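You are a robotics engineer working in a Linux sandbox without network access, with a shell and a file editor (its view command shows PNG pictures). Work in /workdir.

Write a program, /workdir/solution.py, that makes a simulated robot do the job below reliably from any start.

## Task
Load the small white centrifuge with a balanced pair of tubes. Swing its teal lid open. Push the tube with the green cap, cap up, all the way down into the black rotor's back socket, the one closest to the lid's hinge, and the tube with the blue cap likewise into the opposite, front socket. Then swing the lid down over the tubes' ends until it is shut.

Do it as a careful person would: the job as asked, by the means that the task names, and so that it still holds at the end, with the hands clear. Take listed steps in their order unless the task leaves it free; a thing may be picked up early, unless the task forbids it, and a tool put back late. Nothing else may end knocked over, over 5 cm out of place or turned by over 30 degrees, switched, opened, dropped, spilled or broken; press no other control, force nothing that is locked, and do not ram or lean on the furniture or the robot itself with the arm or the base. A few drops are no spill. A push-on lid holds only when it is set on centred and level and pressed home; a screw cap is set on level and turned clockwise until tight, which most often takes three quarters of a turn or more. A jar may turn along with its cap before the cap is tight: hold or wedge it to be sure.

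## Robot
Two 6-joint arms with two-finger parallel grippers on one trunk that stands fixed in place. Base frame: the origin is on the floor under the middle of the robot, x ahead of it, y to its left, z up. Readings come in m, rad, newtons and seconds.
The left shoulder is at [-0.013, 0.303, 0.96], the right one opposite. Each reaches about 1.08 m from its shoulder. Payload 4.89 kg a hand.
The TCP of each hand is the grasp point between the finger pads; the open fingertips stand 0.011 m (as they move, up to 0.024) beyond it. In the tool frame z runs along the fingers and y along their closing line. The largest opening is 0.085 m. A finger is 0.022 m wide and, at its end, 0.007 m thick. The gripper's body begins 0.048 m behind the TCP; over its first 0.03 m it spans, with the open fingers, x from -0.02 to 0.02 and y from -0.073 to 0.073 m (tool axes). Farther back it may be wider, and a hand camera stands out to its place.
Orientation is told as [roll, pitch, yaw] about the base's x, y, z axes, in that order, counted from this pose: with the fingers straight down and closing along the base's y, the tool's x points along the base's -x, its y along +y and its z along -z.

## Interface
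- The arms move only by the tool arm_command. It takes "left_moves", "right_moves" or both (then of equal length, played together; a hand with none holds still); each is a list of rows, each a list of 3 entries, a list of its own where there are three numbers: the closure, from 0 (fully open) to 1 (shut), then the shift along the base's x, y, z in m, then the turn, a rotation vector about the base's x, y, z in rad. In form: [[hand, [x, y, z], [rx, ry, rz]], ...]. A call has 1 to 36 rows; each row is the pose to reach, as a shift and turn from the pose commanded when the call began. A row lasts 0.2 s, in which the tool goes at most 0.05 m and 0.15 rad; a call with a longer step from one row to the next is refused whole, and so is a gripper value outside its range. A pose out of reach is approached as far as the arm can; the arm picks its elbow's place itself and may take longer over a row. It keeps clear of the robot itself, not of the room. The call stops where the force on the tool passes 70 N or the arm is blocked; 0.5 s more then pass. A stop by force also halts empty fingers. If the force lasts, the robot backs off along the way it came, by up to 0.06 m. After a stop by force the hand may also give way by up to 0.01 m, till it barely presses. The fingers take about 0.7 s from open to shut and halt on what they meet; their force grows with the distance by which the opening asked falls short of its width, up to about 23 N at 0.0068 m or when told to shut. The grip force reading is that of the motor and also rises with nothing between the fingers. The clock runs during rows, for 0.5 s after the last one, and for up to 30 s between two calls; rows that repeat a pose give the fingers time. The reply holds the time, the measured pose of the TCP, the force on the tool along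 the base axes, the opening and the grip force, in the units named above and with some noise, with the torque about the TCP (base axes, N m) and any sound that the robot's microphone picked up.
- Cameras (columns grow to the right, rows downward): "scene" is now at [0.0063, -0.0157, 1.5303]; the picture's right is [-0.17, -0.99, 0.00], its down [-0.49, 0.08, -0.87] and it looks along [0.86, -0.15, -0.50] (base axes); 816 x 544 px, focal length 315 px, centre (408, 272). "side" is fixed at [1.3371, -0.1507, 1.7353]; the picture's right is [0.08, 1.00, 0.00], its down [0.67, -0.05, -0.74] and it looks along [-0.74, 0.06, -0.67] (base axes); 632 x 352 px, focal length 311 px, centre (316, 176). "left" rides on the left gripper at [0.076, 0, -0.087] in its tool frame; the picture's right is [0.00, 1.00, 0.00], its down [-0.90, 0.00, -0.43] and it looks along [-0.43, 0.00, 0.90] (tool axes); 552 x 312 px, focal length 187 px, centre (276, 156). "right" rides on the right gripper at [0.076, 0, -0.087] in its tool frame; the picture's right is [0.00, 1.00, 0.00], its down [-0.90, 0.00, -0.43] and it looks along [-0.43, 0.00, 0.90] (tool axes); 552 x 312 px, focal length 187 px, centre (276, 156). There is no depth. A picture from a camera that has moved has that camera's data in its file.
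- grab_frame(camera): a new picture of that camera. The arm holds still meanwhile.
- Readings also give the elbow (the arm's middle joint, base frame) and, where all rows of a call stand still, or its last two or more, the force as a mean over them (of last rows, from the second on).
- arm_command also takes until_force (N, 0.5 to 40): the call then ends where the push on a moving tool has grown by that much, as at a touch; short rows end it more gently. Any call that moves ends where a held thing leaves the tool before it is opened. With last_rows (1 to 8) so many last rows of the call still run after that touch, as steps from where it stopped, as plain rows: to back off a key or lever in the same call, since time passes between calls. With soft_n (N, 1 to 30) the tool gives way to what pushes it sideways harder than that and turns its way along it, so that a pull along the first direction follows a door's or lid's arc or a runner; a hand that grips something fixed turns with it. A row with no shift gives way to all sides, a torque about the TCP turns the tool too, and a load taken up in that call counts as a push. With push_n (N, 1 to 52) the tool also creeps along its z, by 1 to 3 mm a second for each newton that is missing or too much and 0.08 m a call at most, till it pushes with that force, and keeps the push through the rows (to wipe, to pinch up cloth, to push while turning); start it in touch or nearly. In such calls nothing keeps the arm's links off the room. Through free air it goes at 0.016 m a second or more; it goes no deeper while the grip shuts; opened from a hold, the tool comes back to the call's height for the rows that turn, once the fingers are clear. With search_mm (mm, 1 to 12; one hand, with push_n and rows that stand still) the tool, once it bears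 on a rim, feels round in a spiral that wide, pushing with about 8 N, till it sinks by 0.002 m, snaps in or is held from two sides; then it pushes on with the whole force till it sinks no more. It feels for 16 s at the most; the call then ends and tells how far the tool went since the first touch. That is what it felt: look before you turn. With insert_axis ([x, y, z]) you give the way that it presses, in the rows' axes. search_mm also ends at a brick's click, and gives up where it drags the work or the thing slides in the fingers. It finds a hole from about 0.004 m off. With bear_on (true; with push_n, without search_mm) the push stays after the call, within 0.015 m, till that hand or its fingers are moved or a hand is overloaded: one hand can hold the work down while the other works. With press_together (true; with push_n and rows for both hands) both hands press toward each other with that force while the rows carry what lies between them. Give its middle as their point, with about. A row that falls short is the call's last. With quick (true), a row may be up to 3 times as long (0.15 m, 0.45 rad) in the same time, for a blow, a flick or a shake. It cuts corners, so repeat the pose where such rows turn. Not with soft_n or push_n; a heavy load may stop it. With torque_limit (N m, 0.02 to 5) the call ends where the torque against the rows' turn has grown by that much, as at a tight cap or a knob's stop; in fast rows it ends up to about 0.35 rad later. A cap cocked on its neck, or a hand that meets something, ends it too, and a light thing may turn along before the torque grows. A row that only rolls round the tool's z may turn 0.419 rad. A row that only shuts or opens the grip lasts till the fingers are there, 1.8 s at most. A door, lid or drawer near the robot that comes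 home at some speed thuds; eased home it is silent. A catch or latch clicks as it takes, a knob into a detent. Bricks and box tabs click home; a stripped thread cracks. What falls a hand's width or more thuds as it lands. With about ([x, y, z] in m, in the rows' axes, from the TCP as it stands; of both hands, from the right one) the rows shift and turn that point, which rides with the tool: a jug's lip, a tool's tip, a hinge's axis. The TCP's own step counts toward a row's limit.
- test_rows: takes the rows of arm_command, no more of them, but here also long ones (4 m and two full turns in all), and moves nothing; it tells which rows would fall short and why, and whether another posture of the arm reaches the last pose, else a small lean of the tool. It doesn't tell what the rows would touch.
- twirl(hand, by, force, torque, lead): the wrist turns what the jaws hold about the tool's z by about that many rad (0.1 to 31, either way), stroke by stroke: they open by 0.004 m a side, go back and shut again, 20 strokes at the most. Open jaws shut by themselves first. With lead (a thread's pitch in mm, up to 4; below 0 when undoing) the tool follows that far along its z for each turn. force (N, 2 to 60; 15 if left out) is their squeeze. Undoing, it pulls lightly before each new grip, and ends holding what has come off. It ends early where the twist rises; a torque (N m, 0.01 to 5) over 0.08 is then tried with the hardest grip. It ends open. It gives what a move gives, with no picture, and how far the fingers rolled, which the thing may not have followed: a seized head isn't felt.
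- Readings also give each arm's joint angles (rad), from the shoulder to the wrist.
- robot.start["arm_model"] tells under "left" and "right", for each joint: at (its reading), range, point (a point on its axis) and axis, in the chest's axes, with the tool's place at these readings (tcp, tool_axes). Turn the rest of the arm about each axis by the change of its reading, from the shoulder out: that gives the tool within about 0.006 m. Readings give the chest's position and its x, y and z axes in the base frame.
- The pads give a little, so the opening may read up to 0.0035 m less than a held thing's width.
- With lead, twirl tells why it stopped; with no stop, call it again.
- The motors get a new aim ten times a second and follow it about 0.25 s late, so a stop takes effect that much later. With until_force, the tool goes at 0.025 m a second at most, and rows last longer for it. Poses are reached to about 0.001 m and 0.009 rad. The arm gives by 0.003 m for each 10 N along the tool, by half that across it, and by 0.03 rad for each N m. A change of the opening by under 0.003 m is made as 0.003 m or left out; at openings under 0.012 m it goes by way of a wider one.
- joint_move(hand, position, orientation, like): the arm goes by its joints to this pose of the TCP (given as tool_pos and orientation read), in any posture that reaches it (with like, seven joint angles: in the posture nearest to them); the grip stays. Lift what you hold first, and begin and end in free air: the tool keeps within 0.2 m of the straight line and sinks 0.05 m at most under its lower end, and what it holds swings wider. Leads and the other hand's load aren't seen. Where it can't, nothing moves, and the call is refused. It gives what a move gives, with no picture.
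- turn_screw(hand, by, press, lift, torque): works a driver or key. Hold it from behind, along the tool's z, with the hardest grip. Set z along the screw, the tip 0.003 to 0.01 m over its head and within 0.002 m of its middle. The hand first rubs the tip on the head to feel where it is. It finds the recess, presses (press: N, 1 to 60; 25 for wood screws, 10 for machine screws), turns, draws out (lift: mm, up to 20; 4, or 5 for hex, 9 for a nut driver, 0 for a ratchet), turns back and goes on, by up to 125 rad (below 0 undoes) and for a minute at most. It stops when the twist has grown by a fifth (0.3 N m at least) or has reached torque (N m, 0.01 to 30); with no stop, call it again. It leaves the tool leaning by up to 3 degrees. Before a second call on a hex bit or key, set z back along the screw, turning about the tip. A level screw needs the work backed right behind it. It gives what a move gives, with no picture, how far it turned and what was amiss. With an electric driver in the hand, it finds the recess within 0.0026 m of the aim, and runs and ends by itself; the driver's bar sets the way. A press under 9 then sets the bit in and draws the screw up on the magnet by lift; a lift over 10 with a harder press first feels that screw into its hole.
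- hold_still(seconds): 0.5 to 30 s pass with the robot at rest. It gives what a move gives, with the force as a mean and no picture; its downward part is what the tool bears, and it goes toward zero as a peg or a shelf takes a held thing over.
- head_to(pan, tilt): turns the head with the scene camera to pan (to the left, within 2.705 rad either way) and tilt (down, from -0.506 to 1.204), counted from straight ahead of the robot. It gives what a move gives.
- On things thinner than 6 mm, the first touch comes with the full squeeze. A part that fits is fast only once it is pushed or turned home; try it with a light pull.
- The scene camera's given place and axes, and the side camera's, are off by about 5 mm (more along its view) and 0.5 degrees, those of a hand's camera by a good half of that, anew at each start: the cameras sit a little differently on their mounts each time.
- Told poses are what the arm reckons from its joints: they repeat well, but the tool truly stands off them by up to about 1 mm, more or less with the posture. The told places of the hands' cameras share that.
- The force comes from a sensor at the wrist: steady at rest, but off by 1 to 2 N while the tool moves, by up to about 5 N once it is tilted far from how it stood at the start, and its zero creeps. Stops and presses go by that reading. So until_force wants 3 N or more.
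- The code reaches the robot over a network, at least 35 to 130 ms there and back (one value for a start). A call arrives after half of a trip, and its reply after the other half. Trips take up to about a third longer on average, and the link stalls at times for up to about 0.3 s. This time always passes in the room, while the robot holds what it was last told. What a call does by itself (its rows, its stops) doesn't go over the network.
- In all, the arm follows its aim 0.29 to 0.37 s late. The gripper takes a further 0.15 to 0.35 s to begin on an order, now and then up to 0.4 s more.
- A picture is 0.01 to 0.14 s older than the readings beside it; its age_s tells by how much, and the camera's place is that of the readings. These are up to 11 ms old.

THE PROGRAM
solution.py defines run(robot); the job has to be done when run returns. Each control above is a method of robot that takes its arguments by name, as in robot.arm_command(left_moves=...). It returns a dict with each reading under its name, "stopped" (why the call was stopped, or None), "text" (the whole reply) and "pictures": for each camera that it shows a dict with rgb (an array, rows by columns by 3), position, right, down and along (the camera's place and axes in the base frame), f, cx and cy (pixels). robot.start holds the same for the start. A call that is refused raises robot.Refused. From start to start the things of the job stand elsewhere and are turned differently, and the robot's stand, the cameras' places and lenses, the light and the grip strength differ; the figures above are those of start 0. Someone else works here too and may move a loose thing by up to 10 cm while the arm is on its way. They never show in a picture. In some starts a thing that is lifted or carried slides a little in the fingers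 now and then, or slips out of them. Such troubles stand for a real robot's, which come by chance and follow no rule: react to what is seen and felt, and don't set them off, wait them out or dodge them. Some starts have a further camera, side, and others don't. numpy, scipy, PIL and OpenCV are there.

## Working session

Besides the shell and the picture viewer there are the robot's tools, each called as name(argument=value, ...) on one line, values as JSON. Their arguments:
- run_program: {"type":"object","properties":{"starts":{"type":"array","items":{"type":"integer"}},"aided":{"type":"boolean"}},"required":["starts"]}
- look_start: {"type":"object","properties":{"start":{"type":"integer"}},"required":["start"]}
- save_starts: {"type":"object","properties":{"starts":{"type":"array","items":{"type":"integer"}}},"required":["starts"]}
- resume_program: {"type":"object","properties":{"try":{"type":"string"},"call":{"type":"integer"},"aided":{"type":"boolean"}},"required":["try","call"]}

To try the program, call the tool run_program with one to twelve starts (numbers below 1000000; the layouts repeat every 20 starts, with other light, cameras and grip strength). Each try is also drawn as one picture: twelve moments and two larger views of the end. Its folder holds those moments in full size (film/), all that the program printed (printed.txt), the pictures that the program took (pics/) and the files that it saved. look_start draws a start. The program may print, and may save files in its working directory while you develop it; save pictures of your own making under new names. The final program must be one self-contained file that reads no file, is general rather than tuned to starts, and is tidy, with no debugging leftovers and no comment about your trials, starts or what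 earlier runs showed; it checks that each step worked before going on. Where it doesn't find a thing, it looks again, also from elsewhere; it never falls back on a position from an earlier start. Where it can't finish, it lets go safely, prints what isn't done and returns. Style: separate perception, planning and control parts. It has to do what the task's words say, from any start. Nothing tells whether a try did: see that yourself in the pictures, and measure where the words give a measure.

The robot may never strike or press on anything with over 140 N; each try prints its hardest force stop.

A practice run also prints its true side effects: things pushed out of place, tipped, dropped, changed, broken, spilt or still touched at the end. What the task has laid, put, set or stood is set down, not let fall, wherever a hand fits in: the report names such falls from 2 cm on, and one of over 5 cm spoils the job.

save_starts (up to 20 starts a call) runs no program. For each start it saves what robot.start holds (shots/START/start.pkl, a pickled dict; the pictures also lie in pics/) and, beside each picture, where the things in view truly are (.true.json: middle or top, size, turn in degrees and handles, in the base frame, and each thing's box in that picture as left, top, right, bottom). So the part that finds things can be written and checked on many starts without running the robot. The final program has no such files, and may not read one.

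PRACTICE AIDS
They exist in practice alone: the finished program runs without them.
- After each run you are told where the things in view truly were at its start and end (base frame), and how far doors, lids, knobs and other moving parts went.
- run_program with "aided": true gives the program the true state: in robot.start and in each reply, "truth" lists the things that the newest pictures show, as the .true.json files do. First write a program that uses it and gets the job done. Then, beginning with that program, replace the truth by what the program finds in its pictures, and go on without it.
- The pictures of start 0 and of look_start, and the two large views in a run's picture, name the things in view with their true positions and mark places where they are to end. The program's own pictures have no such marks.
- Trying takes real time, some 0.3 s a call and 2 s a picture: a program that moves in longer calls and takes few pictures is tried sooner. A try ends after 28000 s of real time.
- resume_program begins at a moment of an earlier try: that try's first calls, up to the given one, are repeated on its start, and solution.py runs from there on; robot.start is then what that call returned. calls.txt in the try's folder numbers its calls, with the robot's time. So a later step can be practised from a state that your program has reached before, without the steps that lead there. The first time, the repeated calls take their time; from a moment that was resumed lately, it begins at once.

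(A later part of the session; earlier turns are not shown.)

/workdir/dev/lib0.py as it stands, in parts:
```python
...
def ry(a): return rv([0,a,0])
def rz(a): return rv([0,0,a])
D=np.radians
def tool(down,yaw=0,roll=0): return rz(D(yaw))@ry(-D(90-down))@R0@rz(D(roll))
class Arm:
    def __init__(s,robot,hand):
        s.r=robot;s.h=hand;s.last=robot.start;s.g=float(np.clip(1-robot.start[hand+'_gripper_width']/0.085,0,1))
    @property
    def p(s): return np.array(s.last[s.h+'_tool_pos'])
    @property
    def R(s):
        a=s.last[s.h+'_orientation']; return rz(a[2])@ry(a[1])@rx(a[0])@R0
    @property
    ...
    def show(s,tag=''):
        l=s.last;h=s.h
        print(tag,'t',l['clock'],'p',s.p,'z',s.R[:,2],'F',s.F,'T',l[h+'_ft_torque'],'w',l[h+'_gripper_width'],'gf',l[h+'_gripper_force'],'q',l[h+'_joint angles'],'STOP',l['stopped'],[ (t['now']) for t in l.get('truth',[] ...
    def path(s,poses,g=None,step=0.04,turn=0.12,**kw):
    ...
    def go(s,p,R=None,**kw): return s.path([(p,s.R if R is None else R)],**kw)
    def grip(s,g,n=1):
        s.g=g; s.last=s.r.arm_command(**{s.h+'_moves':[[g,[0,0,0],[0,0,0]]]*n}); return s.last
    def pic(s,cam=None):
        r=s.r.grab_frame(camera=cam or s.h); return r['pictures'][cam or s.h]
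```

View /tmp/a.png

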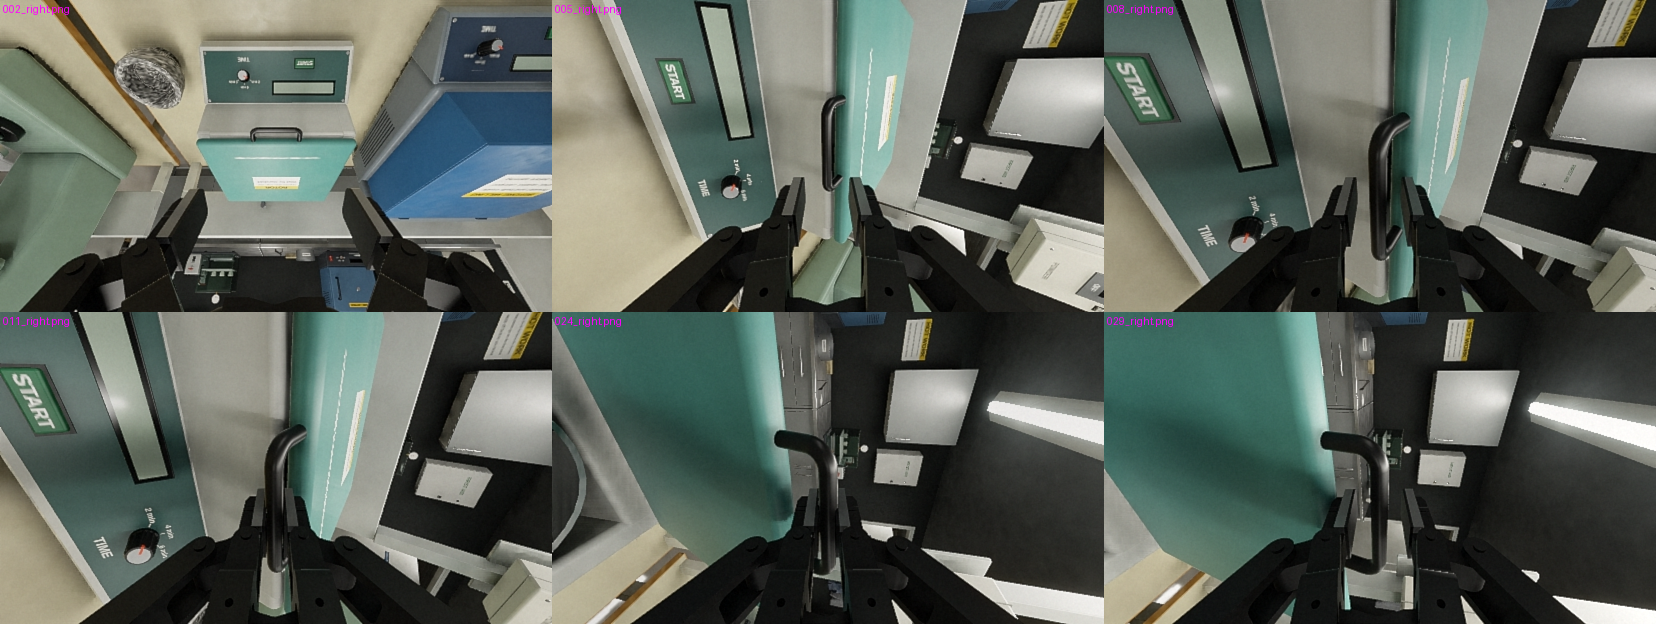

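View /tmp/b.png

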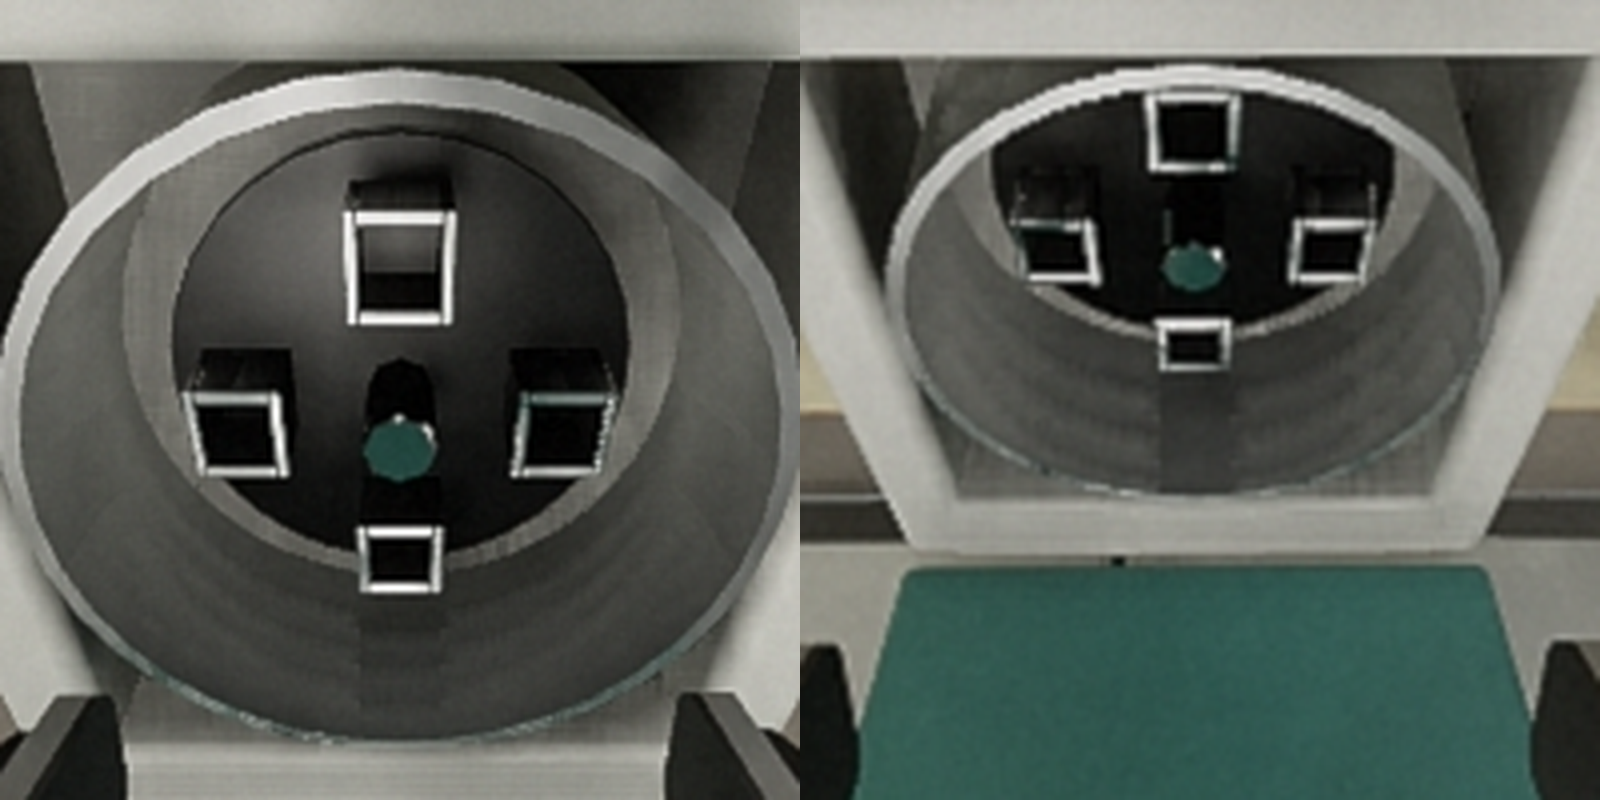

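```bash
cd /workdir/dev; cat > cam.py <<'EOF'
import numpy as np, json, cv2
from PIL import Image
np.set_printoptions(precision=4,suppress=True,linewidth=200)
def load(f):
    f=f.replace('.png',''); d=json.load(open(f+'.json'))
    for k in ('position','right','down','along'): d[k]=np.array(d[k])
    d['rgb']=np.array(Image.open(f+'.png').convert('RGB')); return d
def ray(c,u,v): return c['along']+c['right']*(u-c['cx'])/c['f']+c['down']*(v-c['cy'])/c['f']
def onz(c,u,v,z):
    r=ray(c,u,v); return c['position']+r*(z-c['position'][2])/r[2]
def proj(c,P):
    d=np.asarray(P,float)-c['position']; z=d@c['along']
    return np.stack([c['cx']+c['f']*(d@c['right'])/z,c['cy']+c['f']*(d@c['down'])/z],-1)
def tri(obs):
    A=np.zeros((3,3));b=np.zeros(3)
    for c,u,v in obs:
        r=ray(c,u,v);r/=np.linalg.norm(r);M=np.eye(3)-np.outer(r,r);A+=M;b+=M@c['position']
    return np.linalg.solve(A,b)
def ortho(c,ctr,z,half,res):
    n=int(2*half/res); g=(np.arange(n)-(n-1)/2)*res
    X,Y=np.meshgrid(ctr[0]-g,ctr[1]-g,indexing='ij')
    uv=proj(c,np.stack([X,Y,np.full_like(X,z)],-1)).astype(np.float32)-0.5
    return cv2.remap(c['rgb'],uv[...,0],uv[...,1],cv2.INTER_CUBIC)
EOF
cat > t2.py <<'EOF'
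from cam import *
a=load('../runs/002_start2/pics/036_right');b=load('../runs/002_start2/pics/033_right')
A=lambda x,y:(a,176+x/4,15+y/4); B=lambda x,y:(b,196+(x-800)/5,60+y/5)
print('front',tri([A(400,267),B(1194,132)]))
print('back',tri([A(400,559),B(1194,344)]))
print('r',tri([A(238,435),B(1055,251)]))
print('l',tri([A(563,435),B(1333,251)]))
print('hub',tri([A(399,449),B(1194,268)]))
print('bowl front outer',tri([A(400,70),B(1194,66)]),'inner',tri([A(400,104),B(1194,88)]))
print('bowl back',tri([A(400,742),B(1194,494)]))
for z in (0.89,0.895,0.9):
  print(z,[onz(*A(*p),z) for p in [(344,210),(457,210),(348,324),(453,324),(361,225),(441,225),(363,312),(438,312)]])
print('wall inner edge',onz(*A(400,60),0.945),onz(*B(1194,57),0.945))
print('back wall',onz(*B(1194,500),0.945),onz(*B(1194,553),0.945))
print('floor',onz(*A(400,181),0.85))
EOF
python3 t2.py; python3 -c "
import json
" ; cd ../runs/002_start2/pics; python3 -c "
from PIL import Image
M=Image.new('RGB',(1600,800))
M.paste(Image.open('037_side.png').crop((220,160,420,352)).resize((800,768),Image.LANCZOS),(0,0))
M.paste(Image.open('031_scene.png').crop((360,160,560,360)).resize((800,800),Image.LANCZOS),(800,0))
M.save('/tmp/b.png')"
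```

```text
front [ 0.8149 -0.1516  0.8915]
back [ 0.9488 -0.1522  0.8813]
r [ 0.8822 -0.2157  0.8847]
l [ 0.8806 -0.0885  0.8872]
hub [ 0.8796 -0.1521  0.899 ]
bowl front outer [ 0.7539 -0.1512  0.9443] inner [ 0.76   -0.1512  0.9464]
bowl back [ 1.0463 -0.1526  0.9105]
0.89 [array([ 0.7977, -0.1692,  0.89  ]), array([ 0.7978, -0.1336,  0.89  ]), array([ 0.8348, -0.1697,  0.89  ]), array([ 0.8348, -0.1333,  0.89  ]), array([ 0.8022, -0.164 ,  0.89  ]), array([ 0.8023, -0.1385,  0.89  ]), array([ 0.8306, -0.1643,  0.89  ]), array([ 0.8306, -0.1386,  0.89  ])]
0.895 [array([ 0.7964, -0.1688,  0.895 ]), array([ 0.7964, -0.134 ,  0.895 ]), array([ 0.8327, -0.1693,  0.895 ]), array([ 0.8327, -0.1336,  0.895 ]), array([ 0.8008, -0.1637,  0.895 ]), array([ 0.8008, -0.1387,  0.895 ]), array([ 0.8285, -0.1641,  0.895 ]), array([ 0.8286, -0.1389,  0.895 ])]
0.9 [array([ 0.795 , -0.1684,  0.9   ]), array([ 0.7951, -0.1343,  0.9   ]), array([ 0.8306, -0.1689,  0.9   ]), array([ 0.8306, -0.134 ,  0.9   ]), array([ 0.7993, -0.1634,  0.9   ]), array([ 0.7994, -0.139 ,  0.9   ]), array([ 0.8265, -0.1638,  0.9   ]), array([ 0.8265, -0.1391,  0.9   ])]
wall inner edge [ 0.7519 -0.1511  0.945 ] [ 0.7505 -0.1513  0.945 ]
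back wall [ 0.9998 -0.1528  0.945 ] [ 1.0558 -0.1531  0.945 ]
floor [ 0.799  -0.1518  0.85  ]
```

View /tmp/b.png

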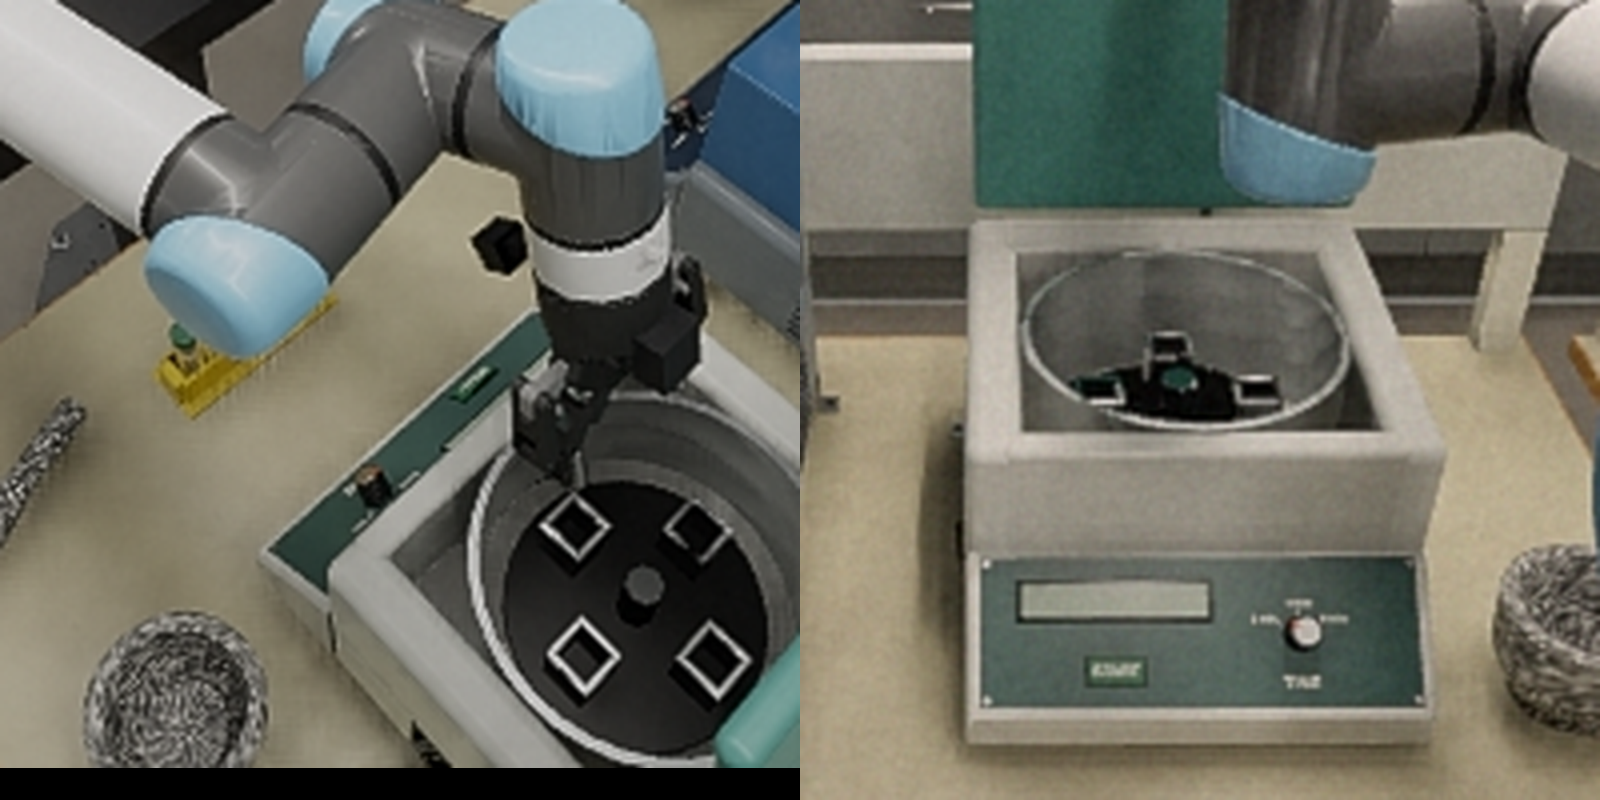

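```bash
cd /workdir/dev; python3 - <<'EOF'
s=open('lib0.py').read()
s=s.replace("        print(tag,'t'","        log(tag,'t'").replace("'STOP',l['stopped'],","'STOP',l['stopped'],{k:v for k,v in l.items() if 'sound' in k or 'hear' in k},")
s=s.replace("class Arm:","""def log(*a):
    with open('log.txt','a') as f: print(*a,file=f)
class Arm:""")
s=s.replace("""        r=s.r.grab_frame(camera=cam or s.h); return r['pictures'][cam or s.h]""","""        r=s.r.grab_frame(camera=cam or s.h); s.truth=r.get('truth'); s.n=getattr(s,'n',0)+1
        pickle.dump(dict(r,tag=tag,hand=s.h),open('f%02d_%s.pkl'%(s.n,tag),'wb'))
        return r['pictures'][cam or s.h]""").replace("def pic(s,cam=None)","def pic(s,tag='',cam=None)")
open('lib0.py','w').write(s)
EOF
cat > e2.py <<'EOF'
def run(robot):
    tr=robot.start['truth']
    lid=[t for t in tr if t['name']=='centrifuge lid'][0]
    H=np.array(lid['handles'][0]); P=np.array(lid['pivot'])
    hand='right' if P[1]<=0 else 'left'; sg=1 if hand=='right' else -1
    A=Arm(robot,hand); B=Arm(robot,'left' if hand=='right' else 'right')
    B.go([0.35,sg*0.40,1.40]); B.show('park')
    robot.head_to(pan=float(np.arctan2(P[1],0.7)),tilt=0.8); A.pic('scene0','scene')
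    def tubes():
        return sorted([t for t in A.truth if 'tube' in t['name']],key=lambda t:t['centre'][1])
    T=tubes(); log(T)
    A.go(H+[-0.06,0,0.22],tool(85)); A.pic('lidA')
    A.go(H+[0.0,0,0.10],tool(90)); A.pic('lidB')
    def ht(d): return ry(D(d))@rz(D(15*sg))@tool(0,0,90*sg)
    R=ht(30)
    A.go(H+[-0.05,0,0.12],tool(60,0,45*sg),g=0.6)
    A.go(H-0.07*R[:,2],R,g=0.6); A.show('pre'); A.pic('pre')
    off=0.008
    A.go(H-off*R[:,2],R,until_force=6); A.show('at'); A.pic('at')
    A.grip(1);A.show('grip')
    r=0.343
    def pose(a):
        R=ht(30-27*min(a,75)/75)
        return P+r*np.array([-np.cos(D(a)),0,np.sin(D(a))])-off*R[:,2], R
    for a0,a1 in ((0,1),(1,2),(2,4),(4,10),(10,40),(40,70),(70,80)):
        A.path([pose(a) for a in np.linspace(a0,a1,7)[1:]]); A.show('a%d'%a1)
        if 'ound' in A.last['text'] or A.last['stopped']: log(A.last['text'][-300:])
    A.pic('open')
    A.grip(0.65);A.show('rel')
    A.go(A.p-0.08*A.R[:,2]);A.show('back');A.pic('openback')
    C=P+[-0.165,0,0]; C[2]=0.89
    A.go(C+[-0.15,0,0.25],tool(60),g=0)
    A.go(C+[-0.04,0,0.15],tool(80),g=0);A.show('l');A.pic('rotA')
    A.go(C+[-0.04,0,0.15],tool(75,0,70),g=0);A.show('l');A.pic('rotB')
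    A.go(C+[-0.04,0,0.15],tool(75,0,-70),g=0);A.show('l');A.pic('rotC')
    for k,(name,t,dx) in enumerate((('green',30,0.062),('blue',15,-0.062))):
        cap=np.array(T[k]['centre']);cap[2]=0.823
        R=tool(90-t)
        A.go([max(cap[0],0.55),cap[1],1.08],tool(90),g=0)
        A.go(cap+[0,0,0.12],tool(90)); A.pic(name+'A')
        def near(): 
            t=min(tubes(),key=lambda t:np.linalg.norm(np.array(t['centre'])[:2]-cap[:2])) ; return t
        TT=tubes(); log(TT)
        cap=np.array((TT[0] if k==0 else min(TT,key=lambda t:t['centre'][2]))['centre']);cap[2]=0.823
        A.go(cap+[0,0,0.06],R,g=0.58); A.pic(name+'B'); log(tubes())
        A.go(cap,R,until_force=5); A.show('attube'); A.pic(name+'C')
        A.grip(1); A.show('grip'); A.pic(name+'D')
        def rel(tag):
            A.show(tag); A.pic(name+tag)
            if tubes():
                t=min(tubes(),key=lambda t:np.linalg.norm(np.array(t['centre'])-A.p))
                log('   REL',tag,A.R.T@(np.array(t['centre'])-A.p),t)
        rel('g')
        A.go(cap+[0,0,0.07],R); rel('up')
        A.go(cap+[0,0,0.225],R); rel('up2')
        S=C+[dx,0,0]
        A.go([S[0],S[1],1.045],R); rel('over')
        A.go([S[0],S[1],0.98],R); rel('near')
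        A.go([S[0],S[1],0.92],R,until_force=6); rel('in')
        A.grip(0.5); rel('rel')
        A.go([S[0]-0.02,S[1],1.05],R); rel('out')
        A.go([S[0]-0.2,S[1],1.1],R)
    p,R=pose(80)
    A.go(p-0.10*R[:,2],R,g=0.65); A.pic('preclose')
    A.go(p,R,until_force=6); A.show('at')
    A.grip(1); A.show('grip')
    for a0,a1 in ((80,70),(70,40),(40,10),(10,4),(4,2),(2,1),(1,0),(0,-0.6)):
        A.path([pose(a) for a in np.linspace(a0,a1,7)[1:]]); A.show('c%d'%a1)
        if 'ound' in A.last['text'] or A.last['stopped']: log(A.last['text'][-300:])
    A.grip(0.6);A.show('rel')
    A.go(A.p-0.07*A.R[:,2]);A.pic('shut')
    A.go(A.p+[0,0,0.15])
EOF
cat lib0.py e2.py > ../solution.py
```

```text
(no output)
```

run_program(starts=[0,17], aided=true)

```text
start 0: the program ran to its end; ended at 124 s after 97 calls; force stops 0; side effects: spin tube was pushed out of place; picture: runs/003_start0/film.png
truly, at the start (base frame, m): centrifuge lid middle [0.935, -0.15, 0.957], turned to -0.0 degrees (shut 0.0, open 95.0); suspension tube middle [0.594, -0.19, 0.787], turned 180.0 degrees; suspension tube middle [0.594, -0.07, 0.787], turned 180.0 degrees
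truly, at the end (base frame, m): centrifuge lid middle [0.935, -0.15, 0.957], turned to -0.0 degrees (shut 0.0, open 95.0); suspension tube middle [0.99, -0.152, 0.892], turned -179.0 degrees; suspension tube middle [0.594, -0.07, 0.787], turned 180.0 degrees; suspension tube middle [0.822, -0.15, 0.877], turned 143.0 degrees; centrifuge timer dial middle [0.727, -0.22, 0.826], turned to 0.0 degrees (shut 0.0, open 120.0); centrifuge start key middle [0.714, -0.09, 0.802], slid to -0.0 (shut 0.0, open 0.003); suspension tube middle [0.594, -0.11, 0.787], turned -170.0 degrees; spin rack middle [0.594, -0.13, 0.76], turned -90.0 degrees; mortar middle [0.75, -0.43, 0.785], turned 180.0 degrees
truly, parts that move: centrifuge lid turns from 0 (shut) to 95 (open) degrees: -0 at the start, -0 to 81 on the way, -0 at the end; centrifuge timer dial turns from 0 (shut) to 120 (open) degrees: 0 at the start, 0 to 0 on the way, 0 at the end; centrifuge start key slides from 0 (shut) to 3 (open) mm: -0 at the start, -0 to -0 on the way, -0 at the end; planetary mill timer dial turns from 0 (shut) to 120 (open) degrees: 0 at the start, 0 to 0 on the way, 0 at the end; centrifuge rotor turns from 0 (shut) to 360 (open) degrees: 0 at the start, -0.1 to 0.1 on the way, -0.1 at the end; milling pedestal second drawer slides from 0 (shut) to 330 (open) mm: 0 at the start, 0 to 0 on the way, 0 at the end

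start 17: the program ran to its end; ended at 126 s after 97 calls; force stops 0; side effects: spin tube was pushed out of place; picture: runs/003_start17/film.png
truly, at the start (base frame, m): centrifuge lid middle [0.885, 0.15, 0.957], turned to -0.0 degrees (shut 0.0, open 95.0); suspension tube middle [0.47, 0.03, 0.787], turned 180.0 degrees; suspension tube middle [0.47, 0.15, 0.787], turned 180.0 degrees
truly, at the end (base frame, m): centrifuge lid middle [0.885, 0.15, 0.957], turned to -0.0 degrees (shut 0.0, open 95.0); suspension tube middle [0.906, 0.146, 0.892], turned 173.0 degrees; suspension tube middle [0.47, 0.15, 0.787], turned 180.0 degrees; suspension tube middle [0.77, 0.151, 0.877], turned 168.0 degrees; centrifuge timer dial middle [0.677, 0.08, 0.826], turned to -0.0 degrees (shut 0.0, open 120.0); centrifuge start key middle [0.664, 0.21, 0.802], slid to -0.0 (shut 0.0, open 0.003); suspension tube middle [0.47, 0.11, 0.787], turned -170.0 degrees; spin rack middle [0.47, 0.09, 0.76], turned -90.0 degrees
truly, parts that move: centrifuge lid turns from 0 (shut) to 95 (open) degrees: -0 at the start, -0 to 80.5 on the way, -0 at the end; centrifuge timer dial turns from 0 (shut) to 120 (open) degrees: -0 at the start, -0 to -0 on the way, -0 at the end; centrifuge start key slides from 0 (shut) to 3 (open) mm: -0 at the start, -0 to -0 on the way, -0 at the end; planetary mill timer dial turns from 0 (shut) to 120 (open) degrees: -0 at the start, -0 to -0 on the way, -0 at the end; centrifuge rotor turns from 0 (shut) to 360 (open) degrees: 0 at the start, -0.1 to 0 on the way, -0.1 at the end; milling pedestal second drawer slides from 0 (shut) to 330 (open) mm: 0 at the start, 0 to 0 on the way, 0 at the end
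```

```bash
cd /workdir/runs/003_start0; ls | head -60 | tr '\n' ' '; sed -e 's/ q \[[^]]*\]//' -e 's/ T \[[^]]*\]//' -e 's/STOP None {} //' log.txt | cut -c1-230
```

```text
calls.txt f01_scene0.pkl f02_lidA.pkl f03_lidB.pkl f04_pre.pkl f05_at.pkl f06_open.pkl f07_openback.pkl f08_rotA.pkl f09_rotB.pkl f10_rotC.pkl f11_greenA.pkl f12_greenB.pkl f13_greenC.pkl f14_greenD.pkl f15_greeng.pkl f16_greenup.pkl f17_greenup2.pkl f18_greenover.pkl f19_greennear.pkl f20_greenin.pkl f21_greenrel.pkl f22_greenout.pkl f23_blueA.pkl f24_blueB.pkl f25_blueC.pkl f26_blueD.pkl f27_blueg.pkl f28_blueup.pkl f29_blueup2.pkl f30_blueover.pkl f31_bluenear.pkl f32_bluein.pkl f33_bluerel.pkl f34_blueout.pkl f35_preclose.pkl f36_shut.pkl film film.png log.txt pics printed.txt solution.py park t 2.5 p [0.3492 0.3996 1.4003] z [ 0.002 -0.004 -1.   ] F [ 0.2 -0.1 -0.8] w 0.0853 gf 0.1 [-0.0]
[{'name': 'suspension tube', 'centre': [0.594, -0.19, 0.787], 'size': [0.022, 0.022, 0.085], 'yaw': 180.0, 'tilt': 0, 'foot_top_z': [0.745, 0.83]}, {'name': 'suspension tube', 'centre': [0.594, -0.07, 0.787], 'size': [0.022, 0.022
pre t 12.9 p [ 0.6934 -0.1687  0.9911] z [ 0.8331  0.26   -0.4881] F [ 1.8  1.1 -0.2] w 0.0339 gf 0.0 [-0.0, 0.0, -0.0, 0.0]
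at t 16.2 p [ 0.7452 -0.1518  0.9609] z [ 0.8362  0.2577 -0.4841] F [ 1.1  1.2 -0.3] w 0.0339 gf 0.0 [-0.0, 0.0, -0.0, 0.0]
grip t 17.7 p [ 0.7447 -0.1523  0.9599] z [ 0.8347  0.2594 -0.4859] F [-0.6  0.7 -0.2] w 0.0096 gf 22.9 [0.0, 0.0, -0.0, 0.0]
a1 t 19.6 p [ 0.7449 -0.1523  0.9613] z [ 0.8332  0.2593 -0.4885] F [ -3.6  -0.8 -10.6] w 0.0096 gf 22.8 [0.2, 0.0, -0.0, 0.0]
a2 t 21.5 p [ 0.7452 -0.1521  0.9765] z [ 0.8423  0.2602 -0.472 ] F [-5.3 -1.7 -7.9] w 0.0096 gf 23.0 [2.8, 0.0, -0.0, 0.0]
a4 t 23.4 p [ 0.7456 -0.1522  0.9848] z [ 0.8473  0.261  -0.4624] F [-4.8 -1.  -7.3] w 0.0096 gf 22.9 [4.2, 0.0, -0.0, 0.0]
a10 t 25.2 p [ 0.7501 -0.1519  1.0208] z [ 0.8679  0.2606 -0.4229] F [-6.2 -1.  -6.2] w 0.0096 gf 23.1 [10.3, 0.0, -0.0, 0.0]
a40 t 27.2 p [ 0.8272 -0.1519  1.1794] z [ 0.9327  0.2538 -0.2562] F [ 1.3 -0.1 -7.7] w 0.0096 gf 22.4 [40.5, 0.0, -0.0]
a70 t 29.1 p [ 0.9704 -0.152   1.2791] z [ 0.9635  0.2537 -0.0856] F [  0.7   1.8 -14.5] w 0.0096 gf 23.3 [70.6]
a80 t 31.0 p [ 1.029  -0.1519  1.2939] z [ 0.965   0.2573 -0.0508] F [  0.9   0.5 -27.1] w 0.0099 gf 22.9 [81.0]
rel t 33.2 p [ 1.0275 -0.1518  1.2968] z [ 0.9631  0.2667 -0.0368] F [ 2.2  2.  -0.9] w 0.0296 gf 0.1 [80.3]
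back t 35.2 p [ 0.9508 -0.1731  1.3008] z [ 0.9632  0.2667 -0.0348] F [ 1.3  1.7 -0.8] w 0.0296 gf 0.0 [80.3]
l t 40.4 p [ 0.8897 -0.1503  1.0397] z [ 0.1751  0.     -0.9846] F [0.2 0.  0.1] w 0.0853 gf 0.0 [80.3, 0.0, -0.0]
l t 43.4 p [ 0.8903 -0.1503  1.04  ] z [ 0.2556 -0.0027 -0.9668] F [ 0.9 -0.1 -0.7] w 0.0853 gf 0.1 [80.3, 0.0, 0.0, -0.0]
l t 48.3 p [ 0.8901 -0.1502  1.0403] z [ 0.2556 -0.0012 -0.9668] F [ 0.6 -0.5  0.2] w 0.0853 gf 0.2 [80.3, 0.0, 0.0, -0.0]
[{'name': 'suspension tube', 'centre': [0.594, -0.19, 0.787], 'size': [0.022, 0.022, 0.085], 'yaw': 180.0, 'tilt': 0, 'foot_top_z': [0.745, 0.83]}, {'name': 'suspension tube', 'centre': [0.594, -0.15, 0.787], 'size': [0.022, 0.022
[{'name': 'suspension tube', 'centre': [0.594, -0.19, 0.787], 'size': [0.022, 0.022, 0.085], 'yaw': 180.0, 'tilt': 0, 'foot_top_z': [0.745, 0.83]}, {'name': 'suspension tube', 'centre': [0.594, -0.15, 0.787], 'size': [0.022, 0.022
attube t 57.1 p [ 0.5944 -0.19    0.8464] z [ 0.4986  0.005  -0.8668] F [ 0.9 -0.6  1.5] w 0.0365 gf 0.0 STOP stopped in row 2 (right hand): the force on the tool changed by as much as was asked; the commanded pose now lies on the
grip t 58.7 p [ 0.5943 -0.1901  0.8472] z [ 0.5003  0.005  -0.8658] F [0.6 0.  2. ] w 0.022 gf 22.5 [80.3, 0.0, -0.0, 0.0, 0.0]
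g t 58.7 p [ 0.5943 -0.1901  0.8472] z [ 0.5003  0.005  -0.8658] F [0.6 0.  2. ] w 0.022 gf 22.5 [80.3, 0.0, -0.0, 0.0, 0.0]
   REL g [ 0.0299 -0.0002  0.0511] {'name': 'suspension tube', 'centre': [0.594, -0.19, 0.788], 'size': [0.022, 0.022, 0.085], 'yaw': -180.0, 'tilt': 0, 'foot_top_z': [0.745, 0.83]}
up t 59.9 p [ 0.5931 -0.1897  0.892 ] z [ 0.4986 -0.004  -0.8668] F [ 1.   0.7 -1.8] w 0.022 gf 22.7 [80.3, 0.0, -0.0, 0.0]
   REL up [ 0.0295 -0.0001  0.0511] {'name': 'suspension tube', 'centre': [0.593, -0.19, 0.833], 'size': [0.022, 0.022, 0.085], 'yaw': 180.0, 'tilt': 1, 'foot_top_z': [0.79, 0.875]}
up2 t 61.4 p [ 0.5943 -0.1897  1.0481] z [ 0.5003 -0.003  -0.8658] F [ 0.7  0.2 -1.2] w 0.022 gf 22.3 [80.3, 0.0, -0.0]
   REL up2 [ 0.0298 -0.0002  0.051 ] {'name': 'suspension tube', 'centre': [0.594, -0.19, 0.989], 'size': [0.022, 0.022, 0.085], 'yaw': 180.0, 'tilt': 1, 'foot_top_z': [0.946, 1.031]}
over t 64.1 p [ 0.9919 -0.1498  1.0449] z [ 0.5029  0.006  -0.8643] F [ 0.2  0.8 -0.4] w 0.022 gf 22.8 [80.3, 0.0, 0.0, -0.0]
   REL over [ 0.0309 -0.0004  0.0513] {'name': 'suspension tube', 'centre': [0.991, -0.15, 0.985], 'size': [0.022, 0.022, 0.085], 'yaw': -180.0, 'tilt': 1, 'foot_top_z': [0.943, 1.028]}
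near t 65.3 p [ 0.9921 -0.1499  0.9809] z [ 0.503   0.0015 -0.8643] F [ 0.6  0.  -0.5] w 0.022 gf 23.1 [80.3, 0.0, 0.0, -0.0]
   REL near [ 0.0311 -0.0003  0.0512] {'name': 'suspension tube', 'centre': [0.991, -0.15, 0.921], 'size': [0.022, 0.022, 0.085], 'yaw': 180.0, 'tilt': 1, 'foot_top_z': [0.879, 0.964]}
in t 67.6 p [ 0.9919 -0.1506  0.9519] z [ 0.5047  0.0005 -0.8633] F [0.9 0.1 0.4] w 0.022 gf 23.0 STOP stopped in row 2 (right hand): the force on the tool changed by as much as was asked; the commanded pose now lies on the row's 
   REL in [ 0.0305 -0.0006  0.0504] {'name': 'suspension tube', 'centre': [0.991, -0.151, 0.893], 'size': [0.022, 0.022, 0.085], 'yaw': 180.0, 'tilt': 1, 'foot_top_z': [0.85, 0.935]}
rel t 68.9 p [ 0.9919 -0.1505  0.9519] z [ 0.4969 -0.005  -0.8678] F [ 1.   0.2 -0.7] w 0.0429 gf 0.0 [80.3, 0.1, 0.0, -0.0]
   REL rel [ 0.0309 -0.0013  0.0502] {'name': 'suspension tube', 'centre': [0.99, -0.152, 0.893], 'size': [0.022, 0.022, 0.085], 'yaw': -179.0, 'tilt': 0, 'foot_top_z': [0.85, 0.935]}
out t 70.3 p [ 0.9721 -0.15    1.0493] z [ 0.4978  0.0005 -0.8673] F [ 0.7  0.4 -0.4] w 0.0429 gf 0.0 [80.3, 0.1, 0.0, -0.0]
   REL out [ 0.0628 -0.0017  0.1453] {'name': 'suspension tube', 'centre': [0.99, -0.152, 0.892], 'size': [0.022, 0.022, 0.085], 'yaw': -179.0, 'tilt': 0, 'foot_top_z': [0.85, 0.935]}
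[{'name': 'suspension tube', 'centre': [0.99, -0.152, 0.892], 'size': [0.022, 0.022, 0.085], 'yaw': -179.0, 'tilt': 0, 'foot_top_z': [0.85, 0.935]}, {'name': 'suspension tube', 'centre': [0.594, -0.15, 0.787], 'size': [0.022, 0.02
[{'name': 'suspension tube', 'centre': [0.99, -0.152, 0.892], 'size': [0.022, 0.022, 0.085], 'yaw': -179.0, 'tilt': 0, 'foot_top_z': [0.85, 0.935]}, {'name': 'suspension tube', 'centre': [0.594, -0.15, 0.787], 'size': [0.022, 0.02
attube t 80.1 p [ 0.5948 -0.15    0.8468] z [ 0.2687  0.0042 -0.9632] F [ 0.3 -0.7  0.2] w 0.0351 gf 0.1 STOP stopped in row 2 (right hand): the force on the tool changed by as much as was asked; the commanded pose now lies on the
grip t 81.4 p [ 0.594  -0.1499  0.8479] z [ 0.2677 -0.003  -0.9635] F [ 1.2 -0.2  2.3] w 0.022 gf 22.8 [80.3, -0.0, 0.0, 0.0, 0.0]
g t 81.4 p [ 0.594  -0.1499  0.8479] z [ 0.2677 -0.003  -0.9635] F [ 1.2 -0.2  2.3] w 0.022 gf 22.8 [80.3, -0.0, 0.0, 0.0, 0.0]
   REL g [0.016  0.0001 0.0577] {'name': 'suspension tube', 'centre': [0.594, -0.15, 0.788], 'size': [0.022, 0.022, 0.085], 'yaw': 162.0, 'tilt': 0, 'foot_top_z': [0.745, 0.83]}
up t 82.6 p [ 0.5938 -0.15    0.892 ] z [ 0.2522 -0.0005 -0.9677] F [ 0.6 -0.7 -1.1] w 0.0215 gf 22.7 [80.3, -0.0, 0.0, 0.0]
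   REL up [ 0.0159 -0.      0.0579] {'name': 'suspension tube', 'centre': [0.593, -0.15, 0.832], 'size': [0.022, 0.022, 0.085], 'yaw': 162.0, 'tilt': 1, 'foot_top_z': [0.789, 0.875]}
up2 t 84.2 p [ 0.5941 -0.1501  1.0478] z [ 0.2561  0.0015 -0.9666] F [ 0.9 -0.3 -1.4] w 0.0215 gf 22.7 [80.3, 0.0, -0.0]
   REL up2 [ 0.0164 -0.      0.0575] {'name': 'suspension tube', 'centre': [0.593, -0.15, 0.988], 'size': [0.022, 0.022, 0.085], 'yaw': 162.0, 'tilt': 1, 'foot_top_z': [0.945, 1.031]}
over t 86.3 p [ 0.8683 -0.1504  1.0452] z [ 0.261   0.0003 -0.9654] F [-0.7 -0.5 -0.9] w 0.0215 gf 23.1 [80.3, 0.1, 0.0, -0.0]
   REL over [ 0.029  -0.0004  0.0525] {'name': 'suspension tube', 'centre': [0.854, -0.151, 0.987], 'size': [0.022, 0.022, 0.085], 'yaw': 163.0, 'tilt': 20, 'foot_top_z': [0.943, 1.032]}
near t 87.5 p [ 0.8674 -0.1498  0.9807] z [ 0.2619 -0.001  -0.9651] F [1.  0.  0.3] w 0.0215 gf 23.4 [80.3, 0.1, 0.0, -0.0]
   REL near [ 0.03   -0.0001  0.0517] {'name': 'suspension tube', 'centre': [0.852, -0.15, 0.923], 'size': [0.022, 0.022, 0.085], 'yaw': 162.0, 'tilt': 23, 'foot_top_z': [0.879, 0.968]}
in t 89.8 p [ 0.8677 -0.1497  0.9504] z [ 0.2619 -0.001  -0.9651] F [-0.3 -1.   0.5] w 0.0215 gf 22.4 STOP stopped in row 2 (right hand): the force on the tool changed by as much as was asked; the commanded pose now lies on the ro
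   REL in [ 0.0373 -0.0003  0.0431] {'name': 'suspension tube', 'centre': [0.843, -0.15, 0.899], 'size': [0.022, 0.022, 0.085], 'yaw': 161.0, 'tilt': 38, 'foot_top_z': [0.857, 0.941]}
rel t 91.3 p [ 0.8677 -0.1497  0.9504] z [ 0.2619 -0.001  -0.9651] F [ 0.3 -0.8 -0.7] w 0.0429 gf 0.1 [80.3, -0.1, 0.0, -0.0]
   REL rel [0.0631 0.0008 0.0579] {'name': 'suspension tube', 'centre': [0.822, -0.149, 0.878], 'size': [0.022, 0.022, 0.085], 'yaw': 143.0, 'tilt': 1, 'foot_top_z': [0.835, 0.92]}
out t 92.6 p [ 0.8483 -0.1504  1.0494] z [ 0.2551  0.     -0.9669] F [ 0.4 -0.2 -1.3] w 0.0429 gf 0.0 [80.3, -0.1, 0.0, -0.0]
   REL out [0.0694 0.0004 0.16  ] {'name': 'suspension tube', 'centre': [0.822, -0.15, 0.877], 'size': [0.022, 0.022, 0.085], 'yaw': 143.0, 'tilt': 0, 'foot_top_z': [0.835, 0.92]}
at t 102.9 p [ 1.028  -0.1516  1.2961] z [ 0.9672  0.2503 -0.0438] F [ 1.3  1.5 -0.9] w 0.0296 gf 0.1 [80.3]
grip t 104.4 p [ 1.0287 -0.1519  1.293 ] z [ 0.9674  0.2487 -0.0468] F [ 0.7  1.4 -3.6] w 0.0099 gf 22.8 [80.4]
c70 t 106.3 p [ 0.9726 -0.1522  1.2792] z [ 0.9601  0.2683 -0.0787] F [ 7.9  2.9 -5.5] w 0.0099 gf 23.1 [70.7]
c40 t 108.3 p [ 0.8241 -0.1522  1.1834] z [ 0.9334  0.254  -0.2534] F [ 8.9  1.9 -0.9] w 0.0099 gf 22.7 [41.0, 0.0, -0.0]
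c10 t 110.2 p [ 0.7467 -0.1523  1.0214] z [ 0.8663  0.2612 -0.4259] F [0.  1.4 1. ] w 0.0096 gf 22.6 [10.2, 0.0, -0.0, 0.0]
c4 t 112.1 p [ 0.7432 -0.1522  0.9847] z [ 0.8452  0.2584 -0.4679] F [-11.4   0.5   1.5] w 0.0096 gf 22.4 [3.9, 0.0, -0.0, 0.0]
c2 t 114.0 p [ 0.7426 -0.152   0.9749] z [ 0.8413  0.2585 -0.4747] F [-17.2  -2.4   4.8] w 0.0096 gf 22.6 [2.3, 0.0, -0.0, 0.0]
c1 t 115.9 p [ 0.7427 -0.1523  0.9707] z [ 0.8418  0.2602 -0.4728] F [-25.1  -2.2  12.4] w 0.0096 gf 22.4 [1.6, 0.0, -0.0, 0.0]
c0 t 117.8 p [ 0.745  -0.1521  0.96  ] z [ 0.8351  0.2616 -0.4839] F [-25.2  -2.3  11. ] w 0.0096 gf 22.7 STOP None {'heard': 'click'} [-0.0, 0.0, -0.0, 0.0]
c0 t 119.7 p [ 0.7455 -0.152   0.9597] z [ 0.8382  0.2584 -0.4804] F [-24.4  -2.   15.6] w 0.0099 gf 23.2 [-0.0, 0.0, -0.0, 0.0]
rel t 121.8 p [ 0.7455 -0.1521  0.9596] z [ 0.837   0.2586 -0.4823] F [ 1.2  0.8 -0.6] w 0.0345 gf 0.1 [-0.0, 0.0, -0.0, 0.0]
```

```bash
cd /workdir/dev; cat > pk.py <<'EOF'
import sys,pickle,glob
from PIL import Image, ImageDraw
import numpy as np
# pk.py out cols scale crop(x0,y0,x1,y1|-) files
out,cols,sc,crop=sys.argv[1],int(sys.argv[2]),float(sys.argv[3]),sys.argv[4]; fs=sys.argv[5:]
ims=[]
for f in fs:
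    if f.endswith('.pkl'):
        r=pickle.load(open(f,'rb')); im=Image.fromarray(list(r['pictures'].values())[0]['rgb'])
    else: im=Image.open(f).convert('RGB')
    if crop!='-': im=im.crop(tuple(map(int,crop.split(','))))
    ims.append(im)
W=int(ims[0].width*sc);H=int(ims[0].height*sc)
M=Image.new('RGB',(W*cols,H*((len(ims)+cols-1)//cols)))
for i,(im,f) in enumerate(zip(ims,fs)):
    k=min(W/im.width,H/im.height); im=im.resize((int(im.width*k),int(im.height*k)),Image.BICUBIC)
    ImageDraw.Draw(im).text((3,3),f.replace('/workdir/','').replace('runs/','').replace('../','')[-40:],fill=(255,0,255))
    M.paste(im,((i%cols)*W,(i//cols)*H))
M.save(out)
EOF
cd ../runs/003_start0; python3 ../../dev/pk.py /tmp/a.png 4 2 176,60,376,290 f11* f12* f13* f15* f17* f18* f19* f20*; grep -m1 -o "stopped in row.*" log.txt
```

```text
stopped in row 2 (right hand): the force on the tool changed by as much as was asked; the commanded pose now lies on the row's line, as far along as the tool got {} [80.3, 0.0, -0.0, 0.0, 0.0]
```

View /tmp/a.png

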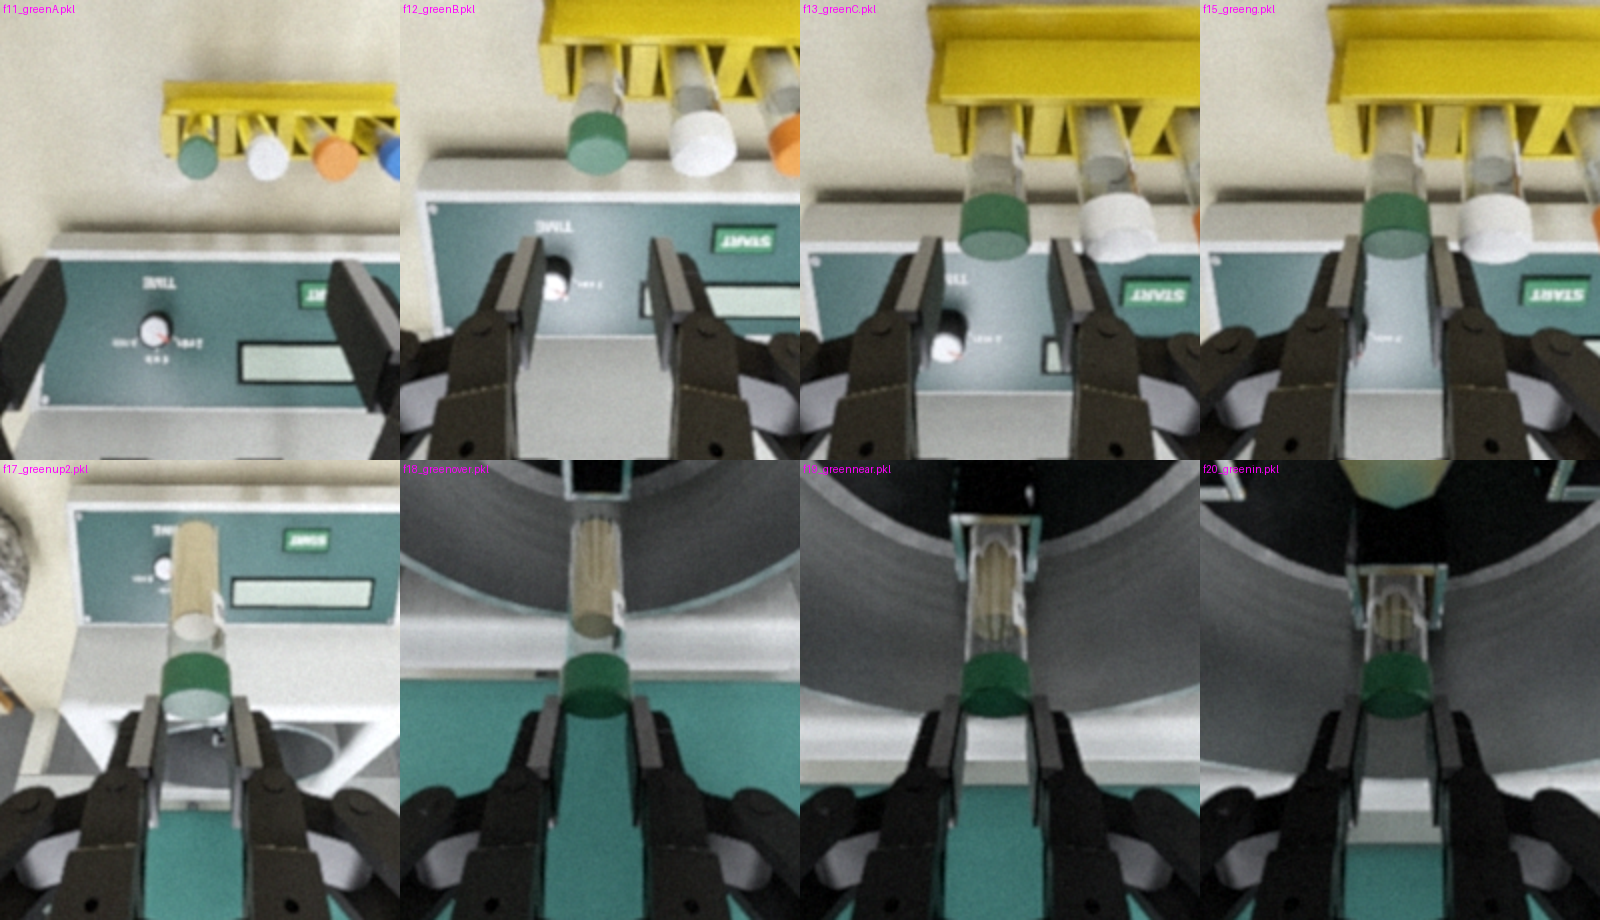

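```bash
cd /workdir/dev; cat > e3.py <<'EOF'
def run(robot):
    tr=robot.start['truth']
    lid=[t for t in tr if t['name']=='centrifuge lid'][0]
    H=np.array(lid['handles'][0]); P=np.array(lid['pivot'])
    hand='right' if P[1]<=0 else 'left'; sg=1 if hand=='right' else -1
    A=Arm(robot,hand); B=Arm(robot,'left' if hand=='right' else 'right')
    def tubes(l): return sorted([t for t in l['truth'] if 'tube' in t['name']],key=lambda t:t['centre'][1])
    T0=tubes(robot.start); log('T0',[t['centre'] for t in T0])
    B.go([0.35,sg*0.40,1.40])
    for k,(name,t,yaw) in enumerate((('green',25,90),('blue',15,-90))):
        def cur(c):
            return min(tubes(A.last),key=lambda t:np.linalg.norm(np.array(t['centre'])-c))
        cap=np.array(T0[-k]['centre']);cap[2]=0.823
        R=tool(90-t,yaw)
        A.go(cap+[0,0,0.25],tool(90),g=0.5)
        A.go(cap+[0,0,0.10],R); A.pic(name+'A')
        TT=sorted([t for t in A.truth if 'tube' in t['name']],key=lambda t:t['centre'][1]); log('T',[t['centre'] for t in TT],[(t['name'],t['centre'],t.get('yaw')) for t in A.truth if 'rack' in t['name']])
        cap=np.array(TT[-k]['centre']);cap[2]=0.823
        A.go(cap+[0,0,0.05],R); A.go(cap,R,until_force=5)
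        if A.last['stopped']: A.show('STOPPED')
        A.grip(1)
        def rel(tag):
            t=cur(A.p+[0,0,-0.04])
            log('   REL',name,tag,A.last['clock'],np.round(1000*(A.R.T@(np.array(t['centre'])-A.p)),1),t['centre'],'tilt',t['tilt'],'w',A.last[hand+'_gripper_width'],A.last[hand+'_gripper_force'],A.last['stopped'],A.last.get('heard'))
        rel('g'); 
        A.go(cap+[0,0,0.07],R); rel('up')
        A.go(cap+[0,0,0.225],R); rel('up2')
        A.go([0.55,P[1],1.08],tool(90-t,0)); rel('turn')
        A.go([0.65,P[1],1.10],tool(90-t,0)); rel('fwd')
        A.go([0.85,P[1],1.10],tool(90-t,0)); rel('fwd')
        A.last=robot.hold_still(seconds=3); rel('hold')
        A.go([0.55,P[1],1.10],tool(90-t,0)); rel('back')
        A.go(cap+[0,0,0.225],R); rel('up2'); A.pic(name+'held')
        t=cur(A.p+[0,0,-0.04])
        if A.last[hand+'_gripper_width']>0.01 and t['tilt']<4:
            d=(np.array(t['centre'])-A.p)*[1,1,0]
            A.go(cap-d+[0,0,0.06],R); rel('dn')
            A.go(cap-d+[0,0,-0.005],R,until_force=5); rel('in')
            A.grip(0.5); A.go(cap+[0,0,0.1],R)
        else:
            A.pic('lost','scene'); return
EOF
cat lib0.py e3.py > ../solution.py
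```

```text
(no output)
```

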